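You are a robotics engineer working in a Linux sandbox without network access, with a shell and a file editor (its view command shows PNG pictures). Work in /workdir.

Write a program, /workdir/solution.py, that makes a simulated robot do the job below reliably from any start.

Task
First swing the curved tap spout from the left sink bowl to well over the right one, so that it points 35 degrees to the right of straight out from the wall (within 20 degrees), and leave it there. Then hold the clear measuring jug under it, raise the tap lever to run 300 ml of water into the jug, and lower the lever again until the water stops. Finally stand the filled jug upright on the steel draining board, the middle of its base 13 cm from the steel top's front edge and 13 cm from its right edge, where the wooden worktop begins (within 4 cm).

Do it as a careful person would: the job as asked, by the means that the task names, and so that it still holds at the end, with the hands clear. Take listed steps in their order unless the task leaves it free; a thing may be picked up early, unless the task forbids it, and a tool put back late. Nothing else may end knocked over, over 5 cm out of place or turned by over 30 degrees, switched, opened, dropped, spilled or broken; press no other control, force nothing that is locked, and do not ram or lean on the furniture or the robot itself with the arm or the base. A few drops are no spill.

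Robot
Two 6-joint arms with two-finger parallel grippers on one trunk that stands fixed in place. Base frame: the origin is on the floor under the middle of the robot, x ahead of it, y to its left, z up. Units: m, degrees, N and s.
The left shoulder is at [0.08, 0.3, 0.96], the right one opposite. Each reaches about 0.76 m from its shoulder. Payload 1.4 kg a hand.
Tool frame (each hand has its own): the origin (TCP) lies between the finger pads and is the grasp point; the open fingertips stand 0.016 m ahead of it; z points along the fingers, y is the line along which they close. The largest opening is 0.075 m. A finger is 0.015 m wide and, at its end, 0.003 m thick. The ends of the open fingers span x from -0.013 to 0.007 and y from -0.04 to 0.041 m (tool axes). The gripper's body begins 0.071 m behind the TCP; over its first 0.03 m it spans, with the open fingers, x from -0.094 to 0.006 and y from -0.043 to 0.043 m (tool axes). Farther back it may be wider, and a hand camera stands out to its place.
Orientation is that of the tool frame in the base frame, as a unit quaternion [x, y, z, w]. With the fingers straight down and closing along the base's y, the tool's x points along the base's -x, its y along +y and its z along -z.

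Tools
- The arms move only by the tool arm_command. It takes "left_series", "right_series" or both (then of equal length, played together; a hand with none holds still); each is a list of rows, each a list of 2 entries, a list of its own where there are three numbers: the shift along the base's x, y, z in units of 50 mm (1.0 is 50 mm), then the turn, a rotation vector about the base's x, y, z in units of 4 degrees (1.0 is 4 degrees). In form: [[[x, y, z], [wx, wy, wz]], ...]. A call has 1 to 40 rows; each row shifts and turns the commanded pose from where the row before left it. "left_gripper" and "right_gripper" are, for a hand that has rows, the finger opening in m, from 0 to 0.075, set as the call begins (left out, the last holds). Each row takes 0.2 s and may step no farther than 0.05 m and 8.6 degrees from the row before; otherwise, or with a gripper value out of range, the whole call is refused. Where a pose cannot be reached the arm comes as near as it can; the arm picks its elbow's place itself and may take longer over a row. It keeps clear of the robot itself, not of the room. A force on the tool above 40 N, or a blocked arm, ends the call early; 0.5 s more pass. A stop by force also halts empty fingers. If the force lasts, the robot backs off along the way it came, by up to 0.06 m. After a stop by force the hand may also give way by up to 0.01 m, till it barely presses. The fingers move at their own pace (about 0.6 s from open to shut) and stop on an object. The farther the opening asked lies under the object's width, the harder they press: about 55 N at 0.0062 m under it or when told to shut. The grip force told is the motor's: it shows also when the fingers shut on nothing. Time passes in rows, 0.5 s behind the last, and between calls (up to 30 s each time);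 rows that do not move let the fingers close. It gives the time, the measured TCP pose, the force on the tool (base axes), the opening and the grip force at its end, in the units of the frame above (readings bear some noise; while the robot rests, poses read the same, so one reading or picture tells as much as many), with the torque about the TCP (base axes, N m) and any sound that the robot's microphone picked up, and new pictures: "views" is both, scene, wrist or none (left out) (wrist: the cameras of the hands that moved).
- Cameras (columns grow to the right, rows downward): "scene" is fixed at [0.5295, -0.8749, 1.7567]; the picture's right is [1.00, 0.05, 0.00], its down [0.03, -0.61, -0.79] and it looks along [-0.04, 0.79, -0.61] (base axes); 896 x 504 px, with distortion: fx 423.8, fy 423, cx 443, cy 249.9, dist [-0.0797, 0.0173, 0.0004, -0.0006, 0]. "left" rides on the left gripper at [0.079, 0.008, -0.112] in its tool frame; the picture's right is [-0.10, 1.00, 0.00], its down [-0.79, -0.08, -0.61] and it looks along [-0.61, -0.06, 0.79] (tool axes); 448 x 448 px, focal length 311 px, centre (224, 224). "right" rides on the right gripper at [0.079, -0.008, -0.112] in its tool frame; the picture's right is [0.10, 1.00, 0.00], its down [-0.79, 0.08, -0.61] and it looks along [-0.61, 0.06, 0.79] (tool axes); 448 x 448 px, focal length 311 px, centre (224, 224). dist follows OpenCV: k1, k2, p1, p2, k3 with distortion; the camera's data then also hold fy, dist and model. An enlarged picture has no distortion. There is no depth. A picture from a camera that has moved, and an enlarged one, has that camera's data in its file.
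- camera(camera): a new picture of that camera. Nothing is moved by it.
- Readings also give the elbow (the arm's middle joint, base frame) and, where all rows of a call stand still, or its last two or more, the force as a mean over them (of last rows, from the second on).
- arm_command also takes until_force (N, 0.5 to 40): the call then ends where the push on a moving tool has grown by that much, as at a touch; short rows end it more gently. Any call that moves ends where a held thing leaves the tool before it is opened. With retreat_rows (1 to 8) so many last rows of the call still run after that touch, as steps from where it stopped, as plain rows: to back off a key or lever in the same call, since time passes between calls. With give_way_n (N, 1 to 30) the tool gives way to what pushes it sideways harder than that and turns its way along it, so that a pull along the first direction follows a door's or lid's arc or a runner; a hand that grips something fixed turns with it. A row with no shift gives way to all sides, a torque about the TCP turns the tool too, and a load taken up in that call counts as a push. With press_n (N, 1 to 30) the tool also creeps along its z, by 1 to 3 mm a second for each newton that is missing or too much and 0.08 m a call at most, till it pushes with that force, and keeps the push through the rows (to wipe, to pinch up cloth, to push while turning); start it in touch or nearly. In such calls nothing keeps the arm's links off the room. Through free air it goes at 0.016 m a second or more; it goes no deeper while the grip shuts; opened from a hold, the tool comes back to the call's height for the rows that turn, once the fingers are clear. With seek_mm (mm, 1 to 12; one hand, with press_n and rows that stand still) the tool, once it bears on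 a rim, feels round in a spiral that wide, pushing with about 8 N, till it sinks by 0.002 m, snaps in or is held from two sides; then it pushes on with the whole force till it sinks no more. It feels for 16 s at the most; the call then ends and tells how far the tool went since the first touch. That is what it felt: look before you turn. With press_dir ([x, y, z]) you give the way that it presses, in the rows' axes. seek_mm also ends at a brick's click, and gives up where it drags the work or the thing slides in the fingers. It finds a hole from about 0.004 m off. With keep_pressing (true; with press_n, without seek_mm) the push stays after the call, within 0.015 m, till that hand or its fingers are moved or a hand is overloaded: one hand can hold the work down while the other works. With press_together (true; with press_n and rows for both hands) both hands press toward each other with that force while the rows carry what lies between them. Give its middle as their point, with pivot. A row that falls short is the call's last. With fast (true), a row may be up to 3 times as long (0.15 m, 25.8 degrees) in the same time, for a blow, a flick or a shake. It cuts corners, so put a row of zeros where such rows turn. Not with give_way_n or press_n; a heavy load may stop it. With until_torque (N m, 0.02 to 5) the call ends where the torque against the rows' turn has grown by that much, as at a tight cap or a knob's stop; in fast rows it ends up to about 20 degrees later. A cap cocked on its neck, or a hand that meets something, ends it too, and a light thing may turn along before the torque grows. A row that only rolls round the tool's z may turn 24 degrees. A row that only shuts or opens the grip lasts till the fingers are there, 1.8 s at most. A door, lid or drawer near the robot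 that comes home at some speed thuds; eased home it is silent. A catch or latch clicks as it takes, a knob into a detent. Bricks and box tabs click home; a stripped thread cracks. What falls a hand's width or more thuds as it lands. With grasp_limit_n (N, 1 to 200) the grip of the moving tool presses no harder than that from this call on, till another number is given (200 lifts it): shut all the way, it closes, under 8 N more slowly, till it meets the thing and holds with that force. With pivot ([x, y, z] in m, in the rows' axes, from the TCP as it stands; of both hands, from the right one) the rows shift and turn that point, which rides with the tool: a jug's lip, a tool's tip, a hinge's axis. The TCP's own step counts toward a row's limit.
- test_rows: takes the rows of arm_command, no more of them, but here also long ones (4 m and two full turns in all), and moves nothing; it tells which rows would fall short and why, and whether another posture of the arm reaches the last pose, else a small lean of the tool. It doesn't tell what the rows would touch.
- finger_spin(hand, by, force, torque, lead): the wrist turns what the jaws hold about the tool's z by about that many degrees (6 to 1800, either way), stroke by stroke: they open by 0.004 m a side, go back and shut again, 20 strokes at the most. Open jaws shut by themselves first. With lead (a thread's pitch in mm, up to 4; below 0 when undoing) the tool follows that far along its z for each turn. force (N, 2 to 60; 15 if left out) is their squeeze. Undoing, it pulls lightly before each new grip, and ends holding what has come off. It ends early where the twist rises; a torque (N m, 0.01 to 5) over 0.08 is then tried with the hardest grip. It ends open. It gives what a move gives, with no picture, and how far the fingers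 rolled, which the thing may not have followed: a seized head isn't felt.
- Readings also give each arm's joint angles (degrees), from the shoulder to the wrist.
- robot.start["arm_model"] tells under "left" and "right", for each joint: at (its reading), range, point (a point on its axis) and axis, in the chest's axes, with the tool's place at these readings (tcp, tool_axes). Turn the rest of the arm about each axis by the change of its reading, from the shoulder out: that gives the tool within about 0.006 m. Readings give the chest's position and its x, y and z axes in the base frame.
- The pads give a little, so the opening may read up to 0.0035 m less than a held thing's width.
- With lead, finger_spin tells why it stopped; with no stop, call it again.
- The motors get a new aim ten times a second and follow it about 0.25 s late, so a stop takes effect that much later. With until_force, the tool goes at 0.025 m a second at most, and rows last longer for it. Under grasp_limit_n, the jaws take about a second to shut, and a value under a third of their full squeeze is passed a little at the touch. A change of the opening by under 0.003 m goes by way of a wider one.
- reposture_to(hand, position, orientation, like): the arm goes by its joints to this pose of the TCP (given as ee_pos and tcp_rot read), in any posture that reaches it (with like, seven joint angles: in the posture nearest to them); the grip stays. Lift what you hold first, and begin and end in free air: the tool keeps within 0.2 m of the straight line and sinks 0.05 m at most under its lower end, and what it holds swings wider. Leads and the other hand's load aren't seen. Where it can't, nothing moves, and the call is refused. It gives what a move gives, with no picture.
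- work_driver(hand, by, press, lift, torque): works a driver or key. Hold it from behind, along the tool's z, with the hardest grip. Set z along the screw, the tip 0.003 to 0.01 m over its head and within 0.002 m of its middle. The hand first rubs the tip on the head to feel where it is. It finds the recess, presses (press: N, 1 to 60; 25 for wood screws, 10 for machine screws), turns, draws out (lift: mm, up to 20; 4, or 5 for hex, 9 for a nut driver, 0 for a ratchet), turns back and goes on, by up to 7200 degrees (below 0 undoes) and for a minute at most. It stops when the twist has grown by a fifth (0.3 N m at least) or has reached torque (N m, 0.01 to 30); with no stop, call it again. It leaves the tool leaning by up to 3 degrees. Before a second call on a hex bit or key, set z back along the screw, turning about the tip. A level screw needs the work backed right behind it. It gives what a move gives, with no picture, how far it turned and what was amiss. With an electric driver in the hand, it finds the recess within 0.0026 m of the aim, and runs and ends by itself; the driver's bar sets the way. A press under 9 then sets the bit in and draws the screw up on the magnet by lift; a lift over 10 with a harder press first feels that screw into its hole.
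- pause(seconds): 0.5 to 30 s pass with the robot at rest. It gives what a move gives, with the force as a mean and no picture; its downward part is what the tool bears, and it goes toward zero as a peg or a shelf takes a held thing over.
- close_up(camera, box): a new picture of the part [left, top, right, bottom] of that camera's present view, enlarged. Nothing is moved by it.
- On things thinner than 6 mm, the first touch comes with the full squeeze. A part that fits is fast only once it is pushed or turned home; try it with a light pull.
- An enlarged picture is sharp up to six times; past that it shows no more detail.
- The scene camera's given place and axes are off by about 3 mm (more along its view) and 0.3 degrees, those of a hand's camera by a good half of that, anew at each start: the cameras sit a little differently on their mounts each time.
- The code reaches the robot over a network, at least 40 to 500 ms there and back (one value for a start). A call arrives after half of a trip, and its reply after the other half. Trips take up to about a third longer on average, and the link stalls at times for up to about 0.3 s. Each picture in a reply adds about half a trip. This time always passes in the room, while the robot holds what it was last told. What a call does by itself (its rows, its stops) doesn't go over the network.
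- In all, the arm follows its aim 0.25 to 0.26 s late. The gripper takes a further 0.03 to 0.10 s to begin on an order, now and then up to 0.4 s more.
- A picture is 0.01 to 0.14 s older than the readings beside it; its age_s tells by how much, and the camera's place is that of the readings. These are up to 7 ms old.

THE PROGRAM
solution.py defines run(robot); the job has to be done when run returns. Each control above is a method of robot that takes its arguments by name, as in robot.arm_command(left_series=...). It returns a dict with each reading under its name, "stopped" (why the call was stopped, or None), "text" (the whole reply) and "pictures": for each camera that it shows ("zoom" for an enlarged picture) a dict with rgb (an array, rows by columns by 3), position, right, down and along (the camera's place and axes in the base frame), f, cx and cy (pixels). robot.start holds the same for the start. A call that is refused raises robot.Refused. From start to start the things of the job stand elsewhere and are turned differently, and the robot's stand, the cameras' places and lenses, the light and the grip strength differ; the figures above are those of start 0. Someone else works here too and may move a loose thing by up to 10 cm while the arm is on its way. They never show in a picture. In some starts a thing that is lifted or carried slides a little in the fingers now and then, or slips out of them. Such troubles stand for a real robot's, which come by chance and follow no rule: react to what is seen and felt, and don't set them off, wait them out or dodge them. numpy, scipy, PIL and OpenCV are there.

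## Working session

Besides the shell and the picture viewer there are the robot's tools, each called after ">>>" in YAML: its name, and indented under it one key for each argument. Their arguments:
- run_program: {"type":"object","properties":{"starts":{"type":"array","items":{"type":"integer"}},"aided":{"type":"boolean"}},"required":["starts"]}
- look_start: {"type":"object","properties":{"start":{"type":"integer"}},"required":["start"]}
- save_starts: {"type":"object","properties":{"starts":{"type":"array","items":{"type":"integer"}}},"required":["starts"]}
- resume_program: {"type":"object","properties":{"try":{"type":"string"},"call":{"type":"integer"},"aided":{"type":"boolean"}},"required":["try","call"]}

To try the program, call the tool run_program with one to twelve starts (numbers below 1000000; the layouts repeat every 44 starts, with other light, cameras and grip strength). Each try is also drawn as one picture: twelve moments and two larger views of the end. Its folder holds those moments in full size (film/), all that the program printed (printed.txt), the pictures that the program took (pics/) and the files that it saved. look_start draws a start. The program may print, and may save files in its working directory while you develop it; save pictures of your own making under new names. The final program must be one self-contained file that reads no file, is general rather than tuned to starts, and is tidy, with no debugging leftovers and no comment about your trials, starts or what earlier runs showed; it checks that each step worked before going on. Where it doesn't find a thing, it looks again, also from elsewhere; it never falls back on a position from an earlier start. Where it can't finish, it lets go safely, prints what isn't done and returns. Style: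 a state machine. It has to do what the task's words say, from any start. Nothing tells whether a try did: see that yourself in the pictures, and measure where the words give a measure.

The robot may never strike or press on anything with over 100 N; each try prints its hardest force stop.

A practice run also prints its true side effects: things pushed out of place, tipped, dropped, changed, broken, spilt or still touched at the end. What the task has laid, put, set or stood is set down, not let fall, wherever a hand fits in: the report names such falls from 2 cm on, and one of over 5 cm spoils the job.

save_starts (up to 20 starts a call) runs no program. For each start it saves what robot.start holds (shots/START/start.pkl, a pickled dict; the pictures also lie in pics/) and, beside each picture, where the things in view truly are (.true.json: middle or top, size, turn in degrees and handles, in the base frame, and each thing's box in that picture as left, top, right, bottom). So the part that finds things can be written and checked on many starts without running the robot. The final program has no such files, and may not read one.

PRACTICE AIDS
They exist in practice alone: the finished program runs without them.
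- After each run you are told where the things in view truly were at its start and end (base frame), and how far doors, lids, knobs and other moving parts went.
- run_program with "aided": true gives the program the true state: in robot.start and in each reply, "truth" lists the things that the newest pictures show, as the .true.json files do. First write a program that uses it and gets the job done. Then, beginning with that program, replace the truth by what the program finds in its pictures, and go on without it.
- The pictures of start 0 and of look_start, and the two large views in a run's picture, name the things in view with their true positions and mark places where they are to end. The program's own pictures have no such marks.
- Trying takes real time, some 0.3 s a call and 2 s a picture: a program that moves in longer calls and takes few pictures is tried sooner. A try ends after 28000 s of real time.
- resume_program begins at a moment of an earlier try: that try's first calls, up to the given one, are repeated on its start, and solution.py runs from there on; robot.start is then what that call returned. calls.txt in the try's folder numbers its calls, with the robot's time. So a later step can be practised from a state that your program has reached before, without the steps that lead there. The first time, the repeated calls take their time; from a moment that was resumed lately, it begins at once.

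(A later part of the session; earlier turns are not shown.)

View /workdir/v/a.png

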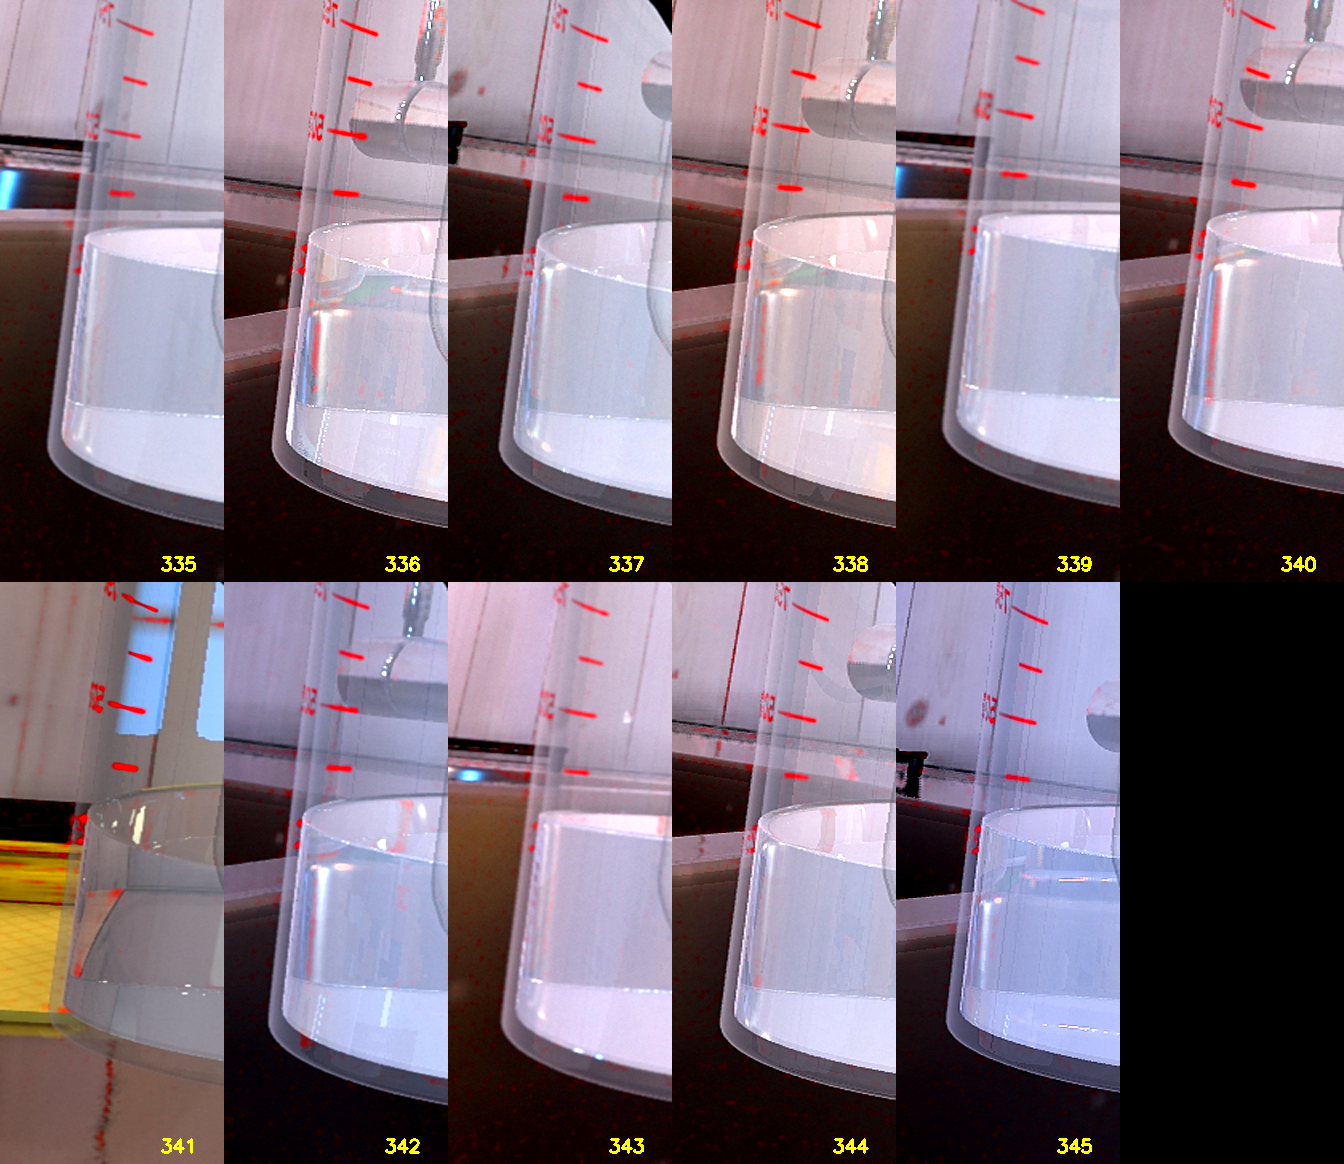

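```bash
cd /workdir && cat t66.py; for r in 078_start304 079_start316 080_start328 080_start331 081_start341; do echo $r; ls runs/$r/pics | grep 'right.png' | tr '\n' ' ' | sed 's/_right.png//g'; echo; ls runs/$r/pics | grep 'zoom.png' | tr '\n' ' ' | sed 's/_zoom.png//g'; echo; done
```

```text
import sys,glob,cv2,numpy as np,os
r=sys.argv[1]; ims=[]
for n in sys.argv[2:]:
    f=glob.glob(f'runs/{r}/pics/{int(n):03d}_*.png')[0]
    im=cv2.resize(cv2.imread(f),(320,320),interpolation=cv2.INTER_AREA); im=(255*(im/255)**.7).astype(np.uint8); cv2.putText(im,n,(3,315),0,.5,(0,255,255),1); ims.append(im)
while len(ims)%4: ims.append(0*ims[0])
cv2.imwrite('v/a.png',np.vstack([np.hstack(ims[i:i+4]) for i in range(0,len(ims),4)]))
078_start304
000 006 026 029 045 049 052 056 061 064 065 068 079 082 088 091 094 097 112 117 122 131 134 137 148 
023 027 030 046 050 053 057 080 083 113 118 123 132 149 
079_start316
000 006 026 029 034 037 040 041 044 055 059 065 068 071 075 090 095 100 109 113 115 127 
023 027 030 056 060 091 096 101 110 128 
080_start328
000 006 026 030 036 039 042 046 062 068 073 082 086 089 090 092 104 108 114 116 118 128 
024 027 031 063 069 074 083 105 109 129 
080_start331
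000 006 027 030 046 050 056 059 060 063 074 077 082 084 087 091 107 112 116 119 126 128 130 134 145 148 154 157 159 162 171 
024 028 031 047 051 075 078 108 113 146 149 158 172 
081_start341
000 006 027 030 046 049 055 058 061 065 083 088 093 095 103 105 107 111 122 126 131 135 137 139 148 
024 028 031 047 050 084 089 123 127 136 149 
```

```bash
cd /workdir && sed -n 60,520p solution.py
```

```text
def hand_pose(position, azimuth, dip):
    """Fingers pointing along the azimuth and dip degrees down, closing level, with the hand's camera below them."""
    z = heading(azimuth) * np.cos(np.radians(dip)) - UP * np.sin(np.radians(dip))
    y = heading(azimuth + 90)
    return Pose(np.asarray(position, float), np.c_[np.cross(y, z), y, z])


# ---------------------------------------------------------------- the arms

MOUNT = {"left": np.array([0.06, 0.3, 0.96]), "right": np.array([0.06, -0.3, 0.96])}
SHOULDER, UPPER_ARM, FOREARM, WRIST, ELBOW_BEND = 0.02, 0.264, 0.2522, 0.074, 13.74
TCP_FROM_WRIST = np.array([0.0438, 0.0, 0.1664])
JOINT_LOW = np.array([-148.0, -60.0, 20.0, -88.0, -88.0, -118.0])
JOINT_HIGH = np.array([148.0, 118.0, 170.0, 88.0, 88.0, 118.0])
JOINT_STIFFNESS = np.array([80.0, 80.0, 80.0, 10.0, 10.0, 10.0])  # N m per radian
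LEAST_BEND = 13.0  # a straighter elbow can't be steered
FIRST_DOUBT, DRIFT = np.repeat([0.5, 3.0, 0.007], 3), np.repeat([0.15, 0.3, 0.0015], 3)  # arm, wrist, mount
WIDE_OPEN = 0.075
FULL_SQUEEZE, LIGHT_SQUEEZE = 200, 4  # N
FINGERTIPS = 0.016  # ahead of the TCP
ROW_TIME = 0.2
FINGER = np.array([[0.008, 0, 0.017], [0.008, 0.004, 0.017], [-0.013, 0, 0.017], [0.007, 0.026, -0.056],
                   [0.007, 0, -0.07], [0.007, 0.026, -0.07], [-0.09, 0, -0.07]])
GRIPPER_FACE = np.array([[0.007, y, z] for y in (-0.1, 0.1) for z in (-0.062, -0.12)])


def joints_for(pose, least_bend=0.0):
    """The joint angles for a pose that is given from the arm's mount; beyond reach, those of the stretched arm."""
    wrist = pose.place(-TCP_FROM_WRIST)
    yaw = azimuth_of(wrist)
    out, side, z = heading(yaw), heading(yaw + 90), pose.R[:, 2]
    lean = np.arctan2(z @ out, z[2]) % (2 * np.pi)
    r, h = wrist @ out - WRIST * np.sin(lean) - SHOULDER, wrist[2] - WRIST * np.cos(lean)
    cosine = (r * r + h * h - UPPER_ARM**2 - FOREARM**2) / (2 * UPPER_ARM * FOREARM)
    bend = np.arccos(np.clip(cosine, -1, np.cos(np.radians(least_bend))))
    lift = np.degrees(np.arctan2(r, h) - np.arctan2(FOREARM * np.sin(bend), UPPER_ARM + FOREARM * np.cos(bend)))
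    elbow = np.degrees(bend) + ELBOW_BEND
    x = out * np.cos(lean) - UP * np.sin(lean)
    roll = np.degrees(np.arctan2(pose.R[:, 0] @ np.cross(z, x), pose.R[:, 0] @ x))
    return np.array([yaw, lift, elbow, wrap(np.degrees(lean) - lift - elbow), np.degrees(np.arcsin(z @ side)), roll])


def chain(q):
    """The tool's pose from the arm's mount, and a row for each joint: how a radian of it shifts and turns the tool."""
    out, side = heading(q[0]), heading(q[0] + 90)
    leans = np.radians([q[1], q[1] + q[2] - ELBOW_BEND, q[1] + q[2] + q[3]])
    links = np.outer(np.sin(leans), out) + np.outer(np.cos(leans), UP)
    points = np.cumsum([0 * UP, SHOULDER * out, *(links.T * [UPPER_ARM, FOREARM, WRIST]).T, 0 * UP], axis=0)
    x = np.cross(side, links[2])
    R = np.c_[x, side, links[2]] @ rotation([-q[4], 0, 0]) @ rotation([0, 0, q[5]])
    tool, axes = Pose(points[-1] + R @ TCP_FROM_WRIST, R), np.array([UP, side, side, side, -x, R[:, 2]])
    return tool, np.c_[np.cross(axes, tool.p - points), axes]


HOME = np.array([0.0, 5.0, 87.0, 88.0, 0.0, 0.0])  # straight ahead, with the fingers down
HOME_MOTION = chain(HOME)[1][:, :3]


class Trouble(Exception):
    """A step that can't be done."""


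class Stopped(Exception):
    """A move of that arm ended early."""

    def __init__(self, arm):
        self.arm = arm


class Link:
    """The robot, with its newest readings."""

    def __init__(self, robot):
        self.robot, self.readings, self.arms = robot, robot.start, []

    def call(self, control, **arguments):
        try:
            reply = getattr(self.robot, control)(**arguments)
        except self.robot.Refused as refusal:
            raise Trouble(f"{control} was refused: {refusal}") from refusal
        if "left_ee_pos" in reply:
            self.readings = reply
        return reply


class Arm:
    """One arm. Its poses are those that the hand truly has in the sink's frame, as far as its camera has shown."""

    def __init__(self, link, side, sink):
        self.link, self.side = link, side
        link.arms.append(self)
        self.mount = MOUNT[side] - sink
        self.offsets = np.zeros(6)  # of the joints, from their readings
        self.doubt = np.diag(FIRST_DOUBT**2)  # the covariance of offsets and mount
        self.load = None  # a weight (N) and its centre in the tool frame
        self.told = self.read_joints

    def reading(self, name):
        return self.link.readings[f"{self.side}_{name}"]

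    @property
    def gap(self):
        return self.reading("finger_gap")

    @property
    def read_pose(self):
        return Pose(np.array(self.reading("ee_pos")), Rotation.from_quat(self.reading("tcp_rot")).as_matrix())

    @property
    def read_joints(self):
        return joints_for(self.read_pose.shifted(-MOUNT[self.side]))

    @property
    def pose(self):
        return self.pose_at(self.read_joints)

    @property
    def aim(self):
        """Where the hand would be if its joints had no friction."""
        return self.pose_at(self.told + self.sag(self.told + self.sag(self.told)))

    def error(self, q):
        """The true joint angles less the readings q: the offsets, and what undoes the shift that they give at home."""
        motion, shift = chain(q)[1], self.offsets @ HOME_MOTION
        return self.offsets - np.linalg.solve(motion @ motion.T + 0.015**2 * np.eye(6), motion[:, :3] @ shift)

    def pose_at(self, q):
        return chain(q + self.error(q))[0].shifted(self.mount)

    def least_bend(self, pose):
        """The straightest that the elbow truly gets on the way to this pose; its error grows as the arm stretches."""
        out = pose.place(-TCP_FROM_WRIST) - self.mount
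        shift = np.radians(self.offsets) @ HOME_MOTION @ out / np.linalg.norm(out)
        bends = np.radians(np.arange(LEAST_BEND, 40))
        return np.degrees(bends + max(shift, 0) / 0.129 * bends / (bends**2 + 0.143**2)).min()

    def joints(self, pose):
        """The readings at which the hand is at this pose, or as near it as the arm reaches."""
        q = true = joints_for(pose.shifted(-self.mount), self.least_bend(pose))
        for _ in range(10):
            q = true - self.error(q)
        return q

    def shortfall(self, pose):
        return np.linalg.norm(self.pose_at(self.joints(pose)).p - pose.p)

    def sag(self, q):
        """How far the load bends the soft joints."""
        if self.load is None:
            return np.zeros(6)
        (tool, motion), (weight, centre) = chain(q + self.error(q)), self.load
        return np.degrees(motion @ np.r_[-weight * UP, np.cross(tool.R @ centre, -weight * UP)] / JOINT_STIFFNESS)

    def order_for(self, pose):
        q = self.joints(pose)
        return q - self.sag(q)

    def bearing(self, point):
        return azimuth_of(point - self.mount)

    def ease(self, pose):
        """How far inside its range the arm is at this pose, in degrees; below zero it can't be reached."""
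        true, wrist = joints_for(pose.shifted(-self.mount)), pose.place(-TCP_FROM_WRIST) - self.mount
        q = np.array([true, true - self.error(true)])
        return min((q - JOINT_LOW).min(), (JOINT_HIGH - q).min(), true[2] - ELBOW_BEND - self.least_bend(pose),
                   400 * (np.hypot(*wrist[:2]) - 0.13))

    def learn(self, seen, clearly):
        """A Kalman step for the offsets and the mount: the hand was seen at this pose, by things about 0.3 m ahead."""
        def miss_with(state):
            self.offsets, self.mount = state[:6], state[6:]
            pose = self.pose
            return np.r_[seen.p - pose.p, turn_between(pose, seen)]

        doubt, blur = self.doubt + np.diag(DRIFT**2), np.diag(np.repeat([0.0012, 0.2], 3) * (1 if clearly else 2))
        blur[:3, 3:] = np.cross(seen.R @ [-0.09, 0.0, 0.29], np.radians(blur[3:, 3:])).T
        state = before = np.r_[self.offsets, self.mount]
        for _ in range(3):
            slope = np.stack([miss_with(state) - miss_with(state + d) for d in 1e-4 * np.eye(9)], -1) / 1e-4
            miss = miss_with(state) + slope @ (state - before)
            if miss @ np.linalg.solve(slope @ doubt @ slope.T + blur @ blur.T, miss) > 40:
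                doubt = doubt + np.diag(FIRST_DOUBT**2) if clearly else doubt / 4
            gain = doubt @ slope.T @ np.linalg.inv(slope @ doubt @ slope.T + blur @ blur.T)
            state = before + gain @ miss
        self.offsets, self.mount, self.doubt = state[:6], state[6:], doubt - gain @ slope @ doubt

    def follow(self, orders, grip=None, squeeze=FULL_SQUEEZE):
        """Plays the joint angles as rows, with more between them where a step is too long."""
        options, path = {} if grip is None else {f"{self.side}_gripper": grip, "grasp_limit_n": squeeze}, [self.told]
        for order in np.clip(orders, JOINT_LOW, JOINT_HIGH):
            a, b = chain(path[-1])[0], chain(order)[0]
            extra = max(np.linalg.norm(b.p - a.p) / 0.047, np.linalg.norm(turn_between(a, b)) / 8.2)
            path += [*np.linspace(path[-1], order, int(extra) + 2)[1:]]
        for first in range(0, len(path) - 1, 40):
            part = path[first:first + 41]
            poses = [chain(q)[0] for q in part]
            rows = [[((b.p - a.p) / 0.05).tolist(), (turn_between(a, b) / 4).tolist()] for a, b in pairwise(poses)]
            reply = self.link.call("arm_command", **{f"{self.side}_series": rows}, **options)
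            self.told = part[-1]
            if reply["stopped"] or any("out of reach" in name for name in reply):
                for arm in self.link.arms if reply["stopped"] else [self]:
                    arm.told = arm.read_joints - arm.sag(arm.read_joints)
                raise Stopped(self)

    def trace(self, order_at, step, **options):
        """Follows the joint angles order_at(0..1) from where the arm was told to be, at about step m a row.

        Where the joints' errors change much it goes slower, since they change at a limited pace."""
        lag = self.told - order_at(0.0)
        path = np.clip([order_at(t) + (1 - t) * lag for t in np.linspace(0, 1, 61)], JOINT_LOW, JOINT_HIGH)
        poses = [chain(q)[0] for q in path]
        ways = [max(np.linalg.norm(b.p - a.p), 0.006 * np.linalg.norm(turn_between(a, b))) for a, b in pairwise(poses)]
        turns, slips = (np.abs(np.diff(angles, axis=0)).max(1) for angles in (path, [self.error(q) for q in path]))
        along = np.r_[0, np.cumsum(np.max([ways, 0.005 * turns, step / 0.8 * slips], axis=0))]
        times = np.linspace(0, 1, int(1.3 * along[-1] / step) + 3)[1:]
        eased = along[-1] * (times - 0.3 * np.sin(2 * np.pi * times) / (2 * np.pi))
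        self.follow(np.stack([np.interp(eased, along, joint) for joint in path.T], -1), **options)

    def move(self, pose_at, step, **options):
        self.trace(lambda t: self.order_for(pose_at(t)), step, **options)

    def glide(self, pose, step=0.025, **options):
        """Takes the tool to the pose along a straight line."""
        start = self.aim
        self.move(lambda t: start.towards(pose, t), step, **options)

    def swing(self, pose, step=0.035, **options):
        """Takes the empty hand to the pose through free air, with all joints turning evenly."""
        self.trace(lambda t, end=self.order_for(pose): end, step, **options)
        if np.linalg.norm(chain(self.told)[0].p - chain(self.read_joints)[0].p) > 0.012:
            self.told = self.read_joints  # a stop has shifted the commanded pose

    def sweep(self, via, pose, step):
        """Swings to via and glides on to the pose in one go: a loaded arm sags too far to halt at full stretch."""
        start, middle = self.told, self.order_for(via)

        def order_at(t):
            return start + 3 * t * (middle - start) if t < 1 / 3 else self.order_for(via.towards(pose, 1.5 * t - 0.5))

        self.trace(order_at, step)

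    def settle(self, pose, within=0.004):
        """Asks for more until the tool, which friction holds back, is at the pose."""
        for _ in range(3):
            if not within < np.linalg.norm(self.pose_at(self.joints(pose)).p - self.pose.p) < 0.06:
                break
            order = self.told + self.joints(pose) - self.read_joints
            order = joints_for(chain(order)[0], LEAST_BEND - 3)
            self.trace(lambda t: order, 0.02)

    def set_grip(self, opening, squeeze=FULL_SQUEEZE):
        self.follow([self.told] * 3, opening, squeeze)

    def view(self, box=None):
        """A new picture of the hand's camera, or of a part of it, with the hand itself left out."""
        if box is None:
            picture = self.link.call("camera", camera=self.side)["pictures"][self.side]
        else:
            picture = self.link.call("close_up", camera=self.side, box=box)["pictures"]["zoom"]
        view, hand = View(picture, self.pose @ self.read_pose.inverse()), self.pose
        for side in 1, -1:
            view.hide(hand.place((FINGER + [0, self.gap / 2, 0]) * [1, side, 1]))
        view.hide(hand.place(GRIPPER_FACE))
        return view
# ---------------------------------------------------------------- fitting outlines to pictures

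SUB = 5  # points on each piece of an outline


class View:
    """A picture with its camera (axes: right, down, along); pixel centres lie at whole numbers."""

    def __init__(self, picture, correction):
        axes = np.c_[picture["right"], picture["down"], picture["along"]]
        self.camera = correction @ Pose(np.array(picture["position"], float), Rotation.from_matrix(axes).as_matrix())
        self.focal = np.array([picture["f"], picture.get("fy", picture["f"])])
        self.centre = np.array([picture["cx"], picture["cy"]]) - 0.5
        self.distortion = picture.get("dist")
        self.tone = cv2.GaussianBlur(np.sqrt(picture["rgb"].astype(np.float32) + 8), (0, 0), 0.6)
        self.size = np.array(self.tone.shape[1::-1])
        self.hidden = np.zeros(self.tone.shape[:2], np.uint8)

    def pixels(self, points):
        seen = (points - self.camera.p) @ self.camera.R
        flat = seen[..., :2] / np.maximum(seen[..., 2:], 1e-3)
        if self.distortion is not None:
            k1, k2, p1, p2, k3 = self.distortion
            r = np.minimum((flat * flat).sum(-1, keepdims=True), 2.0)
            flat = flat * (1 + r * (k1 + r * (k2 + r * k3)) + 2 * (flat @ [p2, p1])[..., None]) + r * [p2, p1]
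        return flat * self.focal + self.centre

    def shows(self, pixels):
        inside = np.all((pixels >= 1) & (pixels <= self.size - 2), -1)
        return inside & (sample(self.hidden, pixels, cv2.INTER_NEAREST) == 0)

    def near(self, pieces, margin):
        """Which pieces lie in the picture or within a margin (pixels) of it."""
        middle = self.pixels(pieces[:, SUB // 2])
        return np.all((middle > -margin) & (middle < self.size + margin), 1)

    def box(self, points):
        """A square part of the picture that holds the points, as far as they are in it."""
        pixels = np.clip(self.pixels(points), 0, self.size)
        side = int(np.clip(np.ptp(pixels, axis=0).max(), 75, self.size.min()))
        corner = np.clip((pixels.min(0) + pixels.max(0) - side) / 2, 0, self.size - side).astype(int)
        return [*corner.tolist(), *(corner + side).tolist()]

    def hide(self, corners):
        hull = cv2.convexHull(self.pixels(corners).astype(np.int32))
        cv2.fillConvexPoly(self.hidden, hull, 1)
        cv2.polylines(self.hidden, [hull], True, 1, int(self.focal[0] / 45))


def sample(image, pixels, method=cv2.INTER_LINEAR):
    return cv2.remap(image, np.ascontiguousarray(pixels, np.float32), None, method, borderMode=cv2.BORDER_REPLICATE)


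def split(line, count):
    """Cuts a polyline into that many pieces of SUB points each."""
    line = np.asarray(line, float)
    along = np.r_[0, np.cumsum(np.linalg.norm(np.diff(line, axis=0), axis=1))]
    at = (np.arange(count * SUB) + 0.5) / (count * SUB) * along[-1]
    return np.stack([np.interp(at, along, line[:, k]) for k in range(3)], -1).reshape(count, SUB, 3)


def normals(pieces):
    along = np.gradient(pieces, axis=-2)
    along /= np.linalg.norm(along, axis=-1, keepdims=True) + 1e-9
    return along[..., ::-1] * [-1, 1]


def edge_profiles(view, pieces, reach, sigma):
    """The strength of edges and thin lines across each piece, from -reach to reach pixels; zero where hidden."""
    steps = np.arange(-reach - 4, reach + 5)
    at = pieces[:, :, None] + steps[:, None] * normals(pieces)[:, :, None]
    tone = sample(view.tone, at.reshape(-1, len(steps), 2)).reshape(len(pieces), SUB, len(steps), 3).mean(1)
    tone -= tone.mean(1, keepdims=True)
    slope, curve = (gaussian_filter1d(tone, sigma, axis=1, order=order, truncate=5) for order in (1, 2))
    edge = np.sqrt((slope**2 + 1.5 * (sigma * curve) ** 2).mean(-1))
    seen = view.shows(at[:, SUB // 2])
    if not seen.any():
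        return np.zeros((len(pieces), 2 * reach + 1))
    edge /= edge + 2.5 * np.percentile(edge[seen], 30) + gaussian_filter1d(edge, 4 * sigma, axis=1) + 1e-6
    return np.where(seen, edge - np.median(edge[seen]), 0)[:, 4:-4]


def fit(view, outline_at, start, spread, reaches, expected=None, sigma=1.0, tries=800):
    """The parameters x at which the pieces outline_at(x) lie best on the picture's edges, and how well they do.

    They are expected within about spread of expected. Each round takes the pieces' shifts as linear in x
    and narrows a random search from its reach (pixels) down to a fraction of a pixel."""
    random = np.random.default_rng(0)
    x, spread, middle = np.array(start, float), np.array(spread, float), SUB // 2
    expected = x if expected is None else np.array(expected, float)
    for reach in reaches:
        pieces = outline_at(x)
        across = normals(pieces)[:, middle]
        moved = np.stack([outline_at(x + change) - pieces for change in np.diag(spread / 100)])
        shift = 100 * (moved[:, :, middle] * across).sum(-1)
        edges = edge_profiles(view, pieces, reach, sigma)
        seen = edges.any(1) & (np.abs(shift).max(0) < 1000)
        if seen.sum() < 8:
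            return x, 0.0
        edges, shift = edges[seen], shift[:, seen]
        stiffness, rows = shift @ shift.T * len(x) / len(edges), np.arange(len(edges)) * (2 * reach + 2)
        best = np.zeros((1, len(x)))
        for width in np.geomspace(0.7 * reach, 0.25, 12):
            table = edges
            if width > 1.5:
                table = gaussian_filter1d(maximum_filter1d(edges, 2 * int(width / 3) + 1), width / 6 + 0.3)
            table = np.c_[table, table[:, -1]]
            table[:, [0, -2, -1]] = np.median(table)
            jump = np.linalg.cholesky(np.linalg.inv(np.eye(len(x)) + stiffness / width**2))
            parents = best[random.integers(len(best), size=tries)]
            trial = np.r_[best, parents + random.standard_normal(parents.shape) @ jump.T]
            part, whole = np.modf(np.clip(trial @ shift + reach, 0, 2 * reach))
            index = whole.astype(int) + rows
            gain = (table.flat[index] * (1 - part) + table.flat[index + 1] * part).sum(1)
            order = np.argsort(0.125 * ((trial + (x - expected) / spread) ** 2).sum(1) - gain)
            best = trial[order[:max(3, int(tries / 25 * min(1, width / 3)))]]
        x = x + best[0] * spread
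    pieces = outline_at(x)
    shown = view.shows(pieces)[:, middle].sum()
    return x, edge_profiles(view, pieces, 12, sigma)[:, 12].sum() / max(shown, 0.25 * len(pieces))


def agreement(view, candidates, blur):
    """How well each candidate's pieces (given by their two ends) run along the edges that lie near them."""
    gx, gy = (cv2.Sobel(view.tone, cv2.CV_32F, dx, 1 - dx) for dx in (1, 0))
    field = np.dstack([(gx * gx - gy * gy).sum(-1), (2 * gx * gy).sum(-1), (gx * gx + gy * gy).sum(-1)])
    field = cv2.GaussianBlur(field, (0, 0), 1.0)
    energy = field[..., 2]
    scale = energy + 4 * np.percentile(energy, 30) + 0.5 * cv2.GaussianBlur(energy, (0, 0), 5) + 1e-6
    field = cv2.GaussianBlur(field[..., :2] * ((view.hidden == 0) / scale)[..., None], (0, 0), blur)
    scores = []
    for some in np.array_split(candidates, len(candidates) // 500 + 1):
        ends = view.pixels(some)
        along, middles = ends[..., 1, :] - ends[..., 0, :], ends.mean(-2)
        dx, dy = along[..., 0], along[..., 1]
        found = sample(field, middles) * (view.shows(middles) / (dx * dx + dy * dy + 1e-9))[..., None]
        scores.append((found[..., 0] * (dy * dy - dx * dx) - found[..., 1] * 2 * dx * dy).mean(-1))
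    return np.concatenate(scores)


def search(view, pieces, about, spread, seed=0, tries=3000):
    """A coarse shift and turn (6 numbers, within about spread) that lays the pieces along the picture's edges."""
    random = np.random.default_rng(seed)
    ends = random.permutation(pieces[view.near(pieces, 40)])[:160, [0, -1]].reshape(-1, 3) - about
    best = np.zeros((1, 6))
    for width, blur in (1.2, 9.0), (0.5, 6.0), (0.2, 4.0), (0.08, 2.5), (0.04, 1.5):
        trial = best[random.integers(len(best), size=tries)] + width * random.standard_normal((tries, 6))
        turns = Rotation.from_rotvec(np.radians(trial[:, 3:] * spread[3:])).as_matrix()
        moved = ends @ turns.transpose(0, 2, 1) + about + trial[:, None, :3] * spread[:3]
        score = agreement(view, moved.reshape(tries, -1, 2, 3), blur)
        best = trial[np.argsort(0.005 * score.max() * (trial**2).sum(1) - score)[:tries // 100]]
    return best[0] * spread


def fit_shape(view, shape, place, start, spread, reaches, expected=None):
    """The parameters x at which shape(eye), put at the pose place(x), lies best on the edges, and how well it does."""
    def pieces_at(x):
        pose = place(x)
        return pose.place(shape(pose.inverse().place(view.camera.p)))

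    keep = view.near(pieces_at(np.array(start, float)), 20)
    if keep.sum() < 8:
        return start, 0.0
    return fit(view, lambda x: view.pixels(pieces_at(x)[keep]), start, spread, reaches, expected)


def fit_rigid(view, shape, pose, about, spread, reaches=(8, 4), start=np.zeros(6)):
    """The pose near the given one that fits the shape best, and the quality. It turns about a point of the shape."""
    x, quality = fit_shape(view, shape, lambda x: pose @ nudge(x, about), start, spread, reaches, np.zeros(6))
    return pose @ nudge(x, about), quality


def nudge(x, about):
    """The motion that turns by x[3:6] about a point and shifts by x[:3]."""
    return Pose(x[:3], np.eye(3)).turned(x[3:6], about + x[:3])


# ---------------------------------------------------------------- shapes of the things

def tube(centre, u, w, eye, taper=0.0):
    """The two outlines, seen from the eye, of a tube along centre whose cross-sections have the half axes u and w."""
    u, w, sight = np.broadcast_to(u, centre.shape), np.broadcast_to(w, centre.shape), eye - centre
    axis = np.cross(u, w)
    axis = axis / np.linalg.norm(axis, axis=1, keepdims=True)
    a, b = (sight * u).sum(1) / (u * u).sum(1), (sight * w).sum(1) / (w * w).sum(1)
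    width = 1 + taper * (sight * axis).sum(1) / np.linalg.norm(u, axis=1)
    facing, half = np.arctan2(b, a), np.arccos(np.clip(width / np.hypot(a, b), -1, 1))
    return [centre + np.cos(at)[:, None] * u + np.sin(at)[:, None] * w for at in (facing + half, facing - half)]


def ring(radius, z, first=0.0, last=360.0):
    at = np.radians(np.linspace(first, last, 73))
    return np.c_[radius * np.cos(at), radius * np.sin(at), 0 * at + z]
```

```bash
cd /workdir && sed -n 520,900p solution.py
```

```text
def rounded_box(x0, x1, y0, y1, radius, z):
    x0, x1, y0, y1 = x0 + radius, x1 - radius, y0 + radius, y1 - radius
    corners = [(x1, y1), (x0, y1), (x0, y0), (x1, y0)]
    line = np.concatenate([ring(radius, z, 90 * k, 90 * k + 90) + [x, y, 0] for k, (x, y) in enumerate(corners)])
    return np.r_[line, line[:1]]


# The sink unit, in its own frame: the base's axes, with the origin on the floor under the tap.
AHEAD, LEFT = np.eye(3)[:2]
BOARD_Z = 0.897
STEEL_FRONT, STEEL_RIGHT = -0.485, -0.678
SPOUT_REACH = 0.149
LEVER_PIVOT = np.array([0.0, 0.0585, 0.96])
COUNTER = np.concatenate([
    split(rounded_box(-0.3585, 0.0326, -0.3325, -0.0155, 0.089, BOARD_Z), 40),
    split(rounded_box(-0.3623, 0.0223, 0.0198, 0.345, 0.089, BOARD_Z), 40),
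    split([[-0.474, -1.0, 0.9], [-0.474, 0.7, 0.9]], 40),
    split([[0.1584, -1.0, 0.9017], [0.1584, 0.7, 0.9017]], 40),
    split([[-0.47, -0.6804, 0.9], [0.14, -0.6804, 0.9]], 20)])
WALL = np.concatenate([
    *(split([[0.16, y, 0.92], [0.16, y, 1.5]], 14) for y in 0.1311 * np.arange(-8, 6) - 0.0202),
    split([[0.1572, -0.68, 1.1866], [0.1572, 0.7, 1.1866]], 50),
    split([[0.1568, -1.0, 1.531], [0.1568, 0.7, 1.531]], 30)])


def spout_shape(eye, angle):
    """The swan neck, swung that many degrees to the right."""
    out, bend = -heading(angle), np.radians(np.r_[0, np.linspace(0, 180, 19), 180])
    across = np.outer(np.sin(bend), UP) - np.outer(np.cos(bend), out)
    centre = SPOUT_REACH / 2 * (out + across) + 1.1754 * UP
    centre[[0, -1], 2] = 1.0, 1.1524
    facing = azimuth_of(eye - SPOUT_REACH * out)
    mouth = ring(0.0106, 1.1524, facing - 80, facing + 80) + SPOUT_REACH * out
    lines = tube(centre, 0.0106 * across, 0.0106 * np.cross(UP, out), eye)
    return np.concatenate([*(split(line, 28) for line in lines), split(mouth, 3)])


def mixer_shape(eye):
    """The tap's body, its side barrel and the shut lever."""
    facing, rising = azimuth_of(eye), azimuth_of((eye - LEVER_PIVOT)[[0, 2]])
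    body = tube(np.outer([0.91, 0.99], UP), 0.0204 * AHEAD, 0.0204 * LEFT, eye)
    barrel = tube(np.outer([0.025, 0.0763], LEFT) + 0.96 * UP, 0.0185 * UP, 0.0185 * AHEAD, eye)
    lever = tube(np.outer([0.025, 0.0756], UP) + LEVER_PIVOT, 0.0038 * AHEAD, 0.0038 * LEFT, eye)
    seams = [ring(0.0185, y, rising - 75, rising + 75)[:, [0, 2, 1]] + 0.96 * UP for y in (0.0515, 0.0763)]
    top = ring(0.0204, 0.99, facing - 80, facing + 80)
    return np.concatenate([split(line, 4) for line in (*body, *barrel, *lever, *seams, top)])


def kitchen_shape(eye):
    riser = tube(np.outer([1.0, 1.17], UP), 0.0106 * AHEAD, 0.0106 * LEFT, eye)
    return np.concatenate([COUNTER, WALL, mixer_shape(eye), *(split(line, 10) for line in riser)])


# The jug, in its own frame: the origin in the middle of its base, x toward the handle.
JUG_HEIGHT, JUG_RADIUS, JUG_TAPER = 0.1445, 0.0505, 0.0625
JUG_FLOOR, JUG_WALL = 0.0047, 0.0018
MARKS = np.array([0.0216, 0.0376, 0.0532, 0.068, 0.082, 0.0957, 0.1087, 0.121])  # one for each 125 ml
HANDLE_MIDDLE = np.array([0.096, 0.0, 0.097])
HANDLE_BEND = ring(0.0172, 0, 0, 90)[:, [0, 2, 1]] + [0.0798, 0, 0.1157]
HANDLE_LINE = split([[0.0937, 0, 0.0423], *HANDLE_BEND, [0.06, 0, 0.132]], 14)
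RIM = ring(1.0, 0.0) * (0.0595 + 0.0122 * np.exp(-((np.linspace(-180, 180, 73) / 17) ** 2)))[:, None] + JUG_HEIGHT * UP
LIP = split(RIM[30:43], 8)
JUG_BOUNDS = np.r_[ring(0.06, -0.01), ring(0.11, 0.04), ring(0.11, 0.15)]
SCALE = np.concatenate([split(ring(JUG_RADIUS + JUG_TAPER * z, z, -113, -95 if k % 2 else -102), 1)
                        for k, z in enumerate(MARKS)])


def wall_shape(eye):
    heights = np.linspace(0.008, 0.135, 8)[:, None]
    radii = JUG_RADIUS + JUG_TAPER * heights
    return np.concatenate([split(line, 14) for line in tube(heights * UP, radii * AHEAD, radii * LEFT, eye, JUG_TAPER)])


def handle_shape(eye):
    """An oval bar that leaves the wall under the rim, bends down and ends free in a round tip."""
    centre, half_axes = HANDLE_LINE.reshape(-1, 3), np.array([0.006, 0.011, 0.0114])
    across = np.cross(LEFT, np.gradient(centre, axis=0))
    across /= np.linalg.norm(across, axis=1, keepdims=True)
    sight = (eye - centre[0]) / half_axes
    sideways, arc = np.cross(sight, UP), np.linspace(0, np.pi, 19)
    axes = [axis / np.linalg.norm(axis) for axis in (sideways, np.cross(sight, sideways))]
    tip = centre[0] + np.c_[np.cos(arc), np.sin(arc)] @ axes * half_axes
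    lines = tube(centre, half_axes[0] * across, half_axes[1] * LEFT, eye)
    return np.concatenate([*(line.reshape(-1, SUB, 3) for line in lines), split(tip, 6)])


def beaker_shape(eye, volume, rim=ring(0.0595, JUG_HEIGHT)):
    """The standing jug without its handle: with the water's edge or, if empty, the ring on which it stands."""
    level, facing = level_of(volume), azimuth_of(eye)
    inside = ring(JUG_RADIUS - JUG_WALL + JUG_TAPER * level, level) if volume else ring(0.04, 0.0)
    base = ring(0.0507, 0.0026, facing - 90, facing + 90) if volume else ring(0.0507, 0.0026)
    return np.r_[split(rim, 48), split(base, 24), split(inside, 32), wall_shape(eye)]


def jug_shape(eye, volume):
    return np.r_[beaker_shape(eye, volume, RIM), handle_shape(eye), SCALE]


def held_shape(eye, wet):
    """The jug as the hand that holds it sees it. Water hides the far side of the base and fills the floor's corner."""
    floor = ring(0.049 if wet else 0.048, 0.0059, -75, 75)
    base = split(ring(0.0507, 0.0026, -75, 75), 16) if wet else split(ring(0.0507, 0.0026), 36)
    return np.r_[base, split(floor, 16), split(RIM, 48), wall_shape(eye), handle_shape(eye), SCALE]


def water_edges(levels, ups):
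    """The edges, as pairs of points, of water at those levels on the jug's axis; ups are given in the jug's frame."""
    out, levels = ring(1.0, 0.0)[::2], levels[:, None]
    slope = -ups @ out.T / ups[:, 2:]
    radius = (JUG_RADIUS - JUG_WALL + JUG_TAPER * levels) / (1 - JUG_TAPER * slope)
    edge = out * radius[..., None] + (levels + slope * radius)[..., None] * UP
    return np.stack([edge[:, :-1], edge[:, 1:]], 2)


def level_of(volume):
    return np.interp(volume, 125.0 * np.arange(len(MARKS) + 1), np.r_[JUG_FLOOR, MARKS])


# ---------------------------------------------------------------- finding the things

NO_CHANGE = Pose(np.zeros(3), np.eye(3))


def best_of(findings):
    return max(findings, key=lambda finding: finding[1])


def grid(xs, ys, zs):
    return np.stack(np.meshgrid(xs, ys, zs), -1).reshape(-1, 3)


def find_sink(view):
    """The pose of the sink unit as the scene camera sees it, and the quality of the fit."""
    places = grid(np.arange(0.55, 1.0, 0.01), np.arange(-0.6, 0.7, 0.01), 0.0)
    score = agreement(view, COUNTER[::2, [0, -1]] + places[:, None, None], 1.5)
    warmth = np.clip(5 * (view.tone[..., 0] - view.tone[..., 2]) / view.tone.mean(-1), 0, 1)
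    for wooden, ys in (1, np.linspace(-0.76, -0.7, 4)), (-1, np.linspace(-0.66, -0.52, 4)):
        patch = grid(np.linspace(-0.42, 0.1, 6), ys, 0.9)
        score += 0.3 * wooden * sample(warmth, view.pixels(patch + places[:, None])).mean(-1)
    spread = np.array([0.015, 0.015, 0.003, 0.25, 0.25, 0.25])
    sink = upright(places[np.argmax(score)], 0)
    return fit_rigid(view, lambda eye: np.r_[COUNTER, WALL], sink, view.camera.p - sink.p, spread, (10, 4, 3))


def find_kitchen(view, hand, shift, turn, searches):
    """Where a hand's camera sees the kitchen, and the quality. The hand may be off by about shift and turn."""
    spread, pieces = np.repeat([shift, turn], 3), kitchen_shape(view.camera.p)
    starts = [np.zeros(6), *(search(view, pieces, hand, spread, seed) for seed in range(searches))]
    return best_of(fit_rigid(view, kitchen_shape, NO_CHANGE, hand, spread, (12, 4), start) for start in starts)


def find_spout(view):
    """The spout's angle, how much higher it seems to be than it is, and the quality of the fit."""
    eye, angles, rises = view.camera.p, np.arange(-70.0, 71.0), np.linspace(-0.036, 0.036, 25)
    outlines = [spout_shape(eye, angle)[:, [0, -1]] for angle in angles]
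    score = agreement(view, np.array([outline + rise * UP for rise, outline in product(rises, outlines)]), 2.5)
    rise, angle = list(product(rises, angles))[np.argmax(score)]
    x, quality = fit(view, lambda x: view.pixels(spout_shape(eye, x[3]) + x[:3]),
                     [0, 0, rise, angle], [0.001, 0.001, 0.001, 4.0], (12, 6), [0, 0, 0, angle])
    return x[3], rise, quality


def fit_seat(view, gripped, first, last, volume, unfelt):
    """How the jug has moved from the pose at which it was to be gripped, and the quality of the fit.

    From its first seat the handle can slide and tip in the pads' plane, and twist the more the farther it has tipped.
    Only seats x for which unfelt(x) is below 1 are likely."""
    def place(x):
        return gripped @ nudge(x, HANDLE_MIDDLE)

    def shape(eye):
        return held_shape(eye, volume > 0)

    def outline_at(x):
        jug = place(x)
        outline = shape(jug.inverse().place(view.camera.p))[:, [0, -1]]
        return jug.place(np.r_[outline, water_edges(level_of([volume]), jug.R[2:])[0]] if volume else outline)

    def fit_near(start, handicap):
        spread = np.array([0.0015, 0.0005, 0.002, 0.4, 1.2, 1.5])
        x, quality = fit_shape(view, shape, place, start, spread, (14, 5), start * [1, 0, 1, 0.8, 1, 0.8])
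        return x, quality - handicap - 0.1 * max(unfelt(x) - 0.6, 0)

    slides, outlines = [], []
    for tip, twist in product(np.arange(4, -88, -1.5), range(-12, 13, 3)):
        depth = np.interp(tip, [-85, -40, -15, 0], [0.008, -0.003, -0.003, 0])
        tipped = first + [depth, 0, 0, np.radians(tip) * twist / 2, tip, twist]
        shifts = grid((-0.002, 0, 0.002), 0, np.arange(-0.027, 0.007, 0.0015))
        shifts = shifts[unfelt(tipped + np.c_[shifts, 0 * shifts]) < 1]
        if len(shifts) and abs(twist) < 4.5 - 0.25 * tip:
            slides += [*tipped + np.c_[shifts, 0 * shifts]]
            outlines += [*np.float32(outline_at(tipped) + (shifts @ gripped.R.T)[:, None, None])]
    slides, score = np.array(slides), agreement(view, np.array(outlines), 0.007 * view.focal[0])
    fits = [fit_near(last, 0.0)]
    for _ in range(12):
        start = slides[np.argmax(score)]
        score[(np.abs(slides - start) < [1, 1, 0.004, 9, 4, 7]).all(1)] = -1
        fits.append(fit_near(start, 0.01))
    evidence = [quality * view.shows(view.pixels(outline_at(x))).sum() ** 0.5 for x, quality in fits]
    return fits[np.argmax(evidence)]


def find_volume(view, jug, least, most):
    """The water (ml) in a held jug, sought between least and most, and how clearly its surface shows."""
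    best, blur = np.array([(least + most) / 2, 0.0, 0.0]), 2.5  # the volume and the surface's two slopes
    coarse = np.arange(least, most, 4.0) - best[0], np.linspace(-0.05, 0.05, 7)
    fine = np.arange(-6, 7), np.linspace(-0.016, 0.016, 9)
    for volumes, slopes in coarse, fine:
        trials = best + grid(volumes, slopes, slopes)
        edges = jug.place(water_edges(level_of(trials[:, 0]), jug.R[2] + trials[:, [1, 2, 0]] * [1, 1, 0]))
        near, far = agreement(view, edges[:, np.r_[:8, 28:36]], blur), agreement(view, edges[:, 10:26], 1.3 * blur)
        from_above = view.camera.p[2] > edges[..., 2].mean((1, 2))
        clearness = np.where(from_above, 0.5 * (near + far), near)
        pick = np.argmax(clearness - 15 * (trials[:, 1:] ** 2).sum(1))
        best, blur = trials[pick], 1.0
    return best[0], clearness[pick]


def fit_standing(view, shape, volume, jug, reaches):
    play = np.array([0.004, 0.004, 0.0015, 0.5, 0.5, 2.0])
    return fit_rigid(view, lambda eye: shape(eye, volume), jug, 0 * UP, play, reaches)


def find_beaker(view, xs, ys, volume):
    """Where in that area the jug most likely stands, whichever way it is turned."""
    places = grid(np.arange(*xs, 0.005), np.arange(*ys, 0.005), BOARD_Z)
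    starts = [np.array([np.mean(xs), np.mean(ys), BOARD_Z])]
    eye = view.camera.p - starts[0]
    outlines = beaker_shape(eye, volume)[::2, [0, -1]] + places[:, None, None]
    score = agreement(view, outlines, 0.003 * view.focal[0] / np.linalg.norm(eye))
    for _ in range(3):
        starts.append(places[np.argmax(score)])
        score[np.linalg.norm(places - starts[-1], axis=1) < 0.015] = -1
    return best_of(fit_standing(view, beaker_shape, volume, upright(start, 0), (14,)) for start in starts)[0]


def find_jug(view, beaker, last_seen, volume):
    """The pose of the jug, which stands about where the beaker does or as it was last seen, and the quality."""
    beaker, _ = fit_standing(view, beaker_shape, volume, beaker, (20, 8))
    jugs = [beaker @ upright(0 * UP, azimuth) for azimuth in range(360)]
    eyes = [jug.inverse().place(view.camera.p) for jug in jugs]
    turned = [jug.place(np.r_[handle_shape(eye), LIP, SCALE][:, [0, -1]]) for jug, eye in zip(jugs, eyes)]
    score = agreement(view, np.array(turned), 2.0)
    peaks = np.argsort(-score * (score == maximum_filter1d(score, 15, mode="wrap")))[:4]
    starts = [jugs[azimuth] for azimuth in {*peaks, round(azimuth_of(last_seen.R[:, 0])) % 360}]
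    fits = [fit_standing(view, jug_shape, volume, jug, (8, 4)) for jug in starts]
    unmoved, quality = fit_standing(view, jug_shape, volume, last_seen, (16, 5))
    return best_of([*fits, (unmoved, quality + 0.01)])


# ---------------------------------------------------------------- the job

GOAL = np.array([STEEL_FRONT + 0.13, STEEL_RIGHT + 0.13, BOARD_Z])
ROOMY_SPOT = np.array([-0.25, -0.5, BOARD_Z])  # here the arm can also hold its hand level
BOARD = (-0.48, -0.06), (-0.74, -0.34)
SPOUT_ANGLE = 35.0
VOLUME = 300.0
JUG_WEIGHT = 1.8
HANDLE_GRIP = hand_pose([0.0645, 0.0, 0.081], 180, 22)
OVER_HANDLE = hand_pose([0.12, 0.0, 0.165], 180, 48)
LEVER_GRIP = LEVER_PIVOT + 0.056 * UP
CARRY_HEIGHT = 0.062  # a jug that tips a little in the fingers still clears the board
STREAM_ROOM = 0.048
LEVER_PLAY, LEVER_FLOW = 4.8, 0.68  # degrees that the soft wrist loses; ml a row for each degree beyond them
LEVER_SHUT = [-6, -6, -3]  # presses it lightly to its stop
SINK_SEEN, KITCHEN_SEEN, SPOUT_SEEN, JUG_SEEN, SEAT_SEEN = 0.12, 0.16, 0.12, 0.11, 0.1
MOST_VISITS = 15


class Job:
    """A state machine: each state does one step, checks it and returns the state that follows."""

    def __init__(self, robot):
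        self.link = Link(robot)
        self.visits = Counter()
        self.spout = self.jug = None  # as last seen
        self.seat = None  # how the jug sits in the fingers, while they are shut on its handle
        self.first_seat = self.first_gap = None  # as they were when the fingers had just shut
        self.on_lever = None  # the pose of the hand, while it is shut on the lever
        self.volume = 0.0  # ml, as last seen in the jug
        self.dosed = self.dosed_then = 0.0  # ml that the lever's strokes should have given: by now, and by that time
        self.misses = 0
        self.stopped_arm = None
        self.tap_shut = True
        self.at_tap = self.jug_stood = self.giving_up = False

    def run(self):
        state = self.locate_sink
        while state:
            try:
                self.visits[state] += 1
                if self.visits[state] > MOST_VISITS:
                    raise Trouble(f"{state.__name__.replace('_', ' ')} was tried too often")
                state = state()
            except Stopped as stop:
                self.stopped_arm, state = stop.arm, self.recover
            except Trouble as trouble:
                print(f"Can't go on: {trouble}.")
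                state = None if self.giving_up else self.give_up
        self.report()

    def report(self):
        steps = {"swinging the spout over the right bowl": self.spout_swung,
                 f"running {VOLUME:.0f} ml into the jug": self.level_known and abs(self.volume - VOLUME) < 25,
                 "shutting the tap": self.tap_shut,
                 "standing the jug at its place on the board": self.jug_stood}
        undone = [step for step, done in steps.items() if not done]
        print(f"Not done: {'; '.join(undone)}." if undone else "Done.", f"Water seen in the jug: {self.volume:.0f} ml.")

    @property
    def spout_swung(self):
        return self.spout is not None and abs(self.spout - SPOUT_ANGLE) < 9

    @property
    def filled(self):
        return self.volume > VOLUME - 18

    @property
    def level_known(self):
        return self.dosed == self.dosed_then

    @property
    def gain(self):
        """How much water has run for each ml dosed."""
        return (self.volume + 30) / (self.dosed_then + 30)

    @property
    def likely_volume(self):
        return self.volume + self.gain * (self.dosed - self.dosed_then)

    @property
    def weight(self):
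        return JUG_WEIGHT + 0.00981 * self.likely_volume

    @property
    def holding(self):
        arm = self.jug_arm
        return self.seat is not None and 0.012 < arm.gap < 0.026 and arm.reading("finger_force") > 3 * LIGHT_SQUEEZE

    @property
    def has_lever(self):
        return 0.005 < self.tap_arm.gap < 0.014

    @property
    def well_held(self):
        """Whether the jug has slid so little in the fingers that the hand's camera still sees its base."""
        return self.holding and self.seat[2] + 0.002 * self.seat[4] > -0.022

    @property
    def in_bowl(self):
        return self.stream_offset() < 0.18

    @property
    def held(self):
        """The jug's pose in the tool frame."""
        return HANDLE_GRIP.inverse() @ nudge(self.seat, HANDLE_MIDDLE)

    def unfelt(self, seat):
        """The fingers open as the handle slides and tips off their pads: how far (mm) they are from suiting a seat."""
        opened = np.clip(1000 * (self.jug_arm.gap - self.first_gap), 0, 3.3)
        return np.abs((self.first_seat - seat) @ [0, 0, 53, 0, 0.037, 0] - opened)

    # ---- looking

    def look(self, arm, first=False):
        """A picture of the hand's camera. The kitchen in it tells the arm where its hand truly is."""
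        view, hand, clear = arm.view(), arm.pose, not (arm is self.jug_arm and self.holding)
        kitchen, quality = find_kitchen(view, hand.p, *((0.015, 3.5, 3) if first else (0.005, 0.8, 0)))
        if quality < KITCHEN_SEEN + 0.05 and clear and not first:
            wide, wide_quality = find_kitchen(view, hand.p, 0.015, 3.5, 3)
            if wide_quality > quality + 0.03:
                kitchen, quality = wide, wide_quality
        view.placed = quality > KITCHEN_SEEN
        if view.placed:
            arm.learn(kitchen.inverse() @ hand, clear)
            view.camera = arm.pose @ hand.inverse() @ view.camera
        return view

    def scene_view(self, points):
        picture = self.link.call("close_up", camera="scene", box=self.scene.box(points))["pictures"]["zoom"]
```

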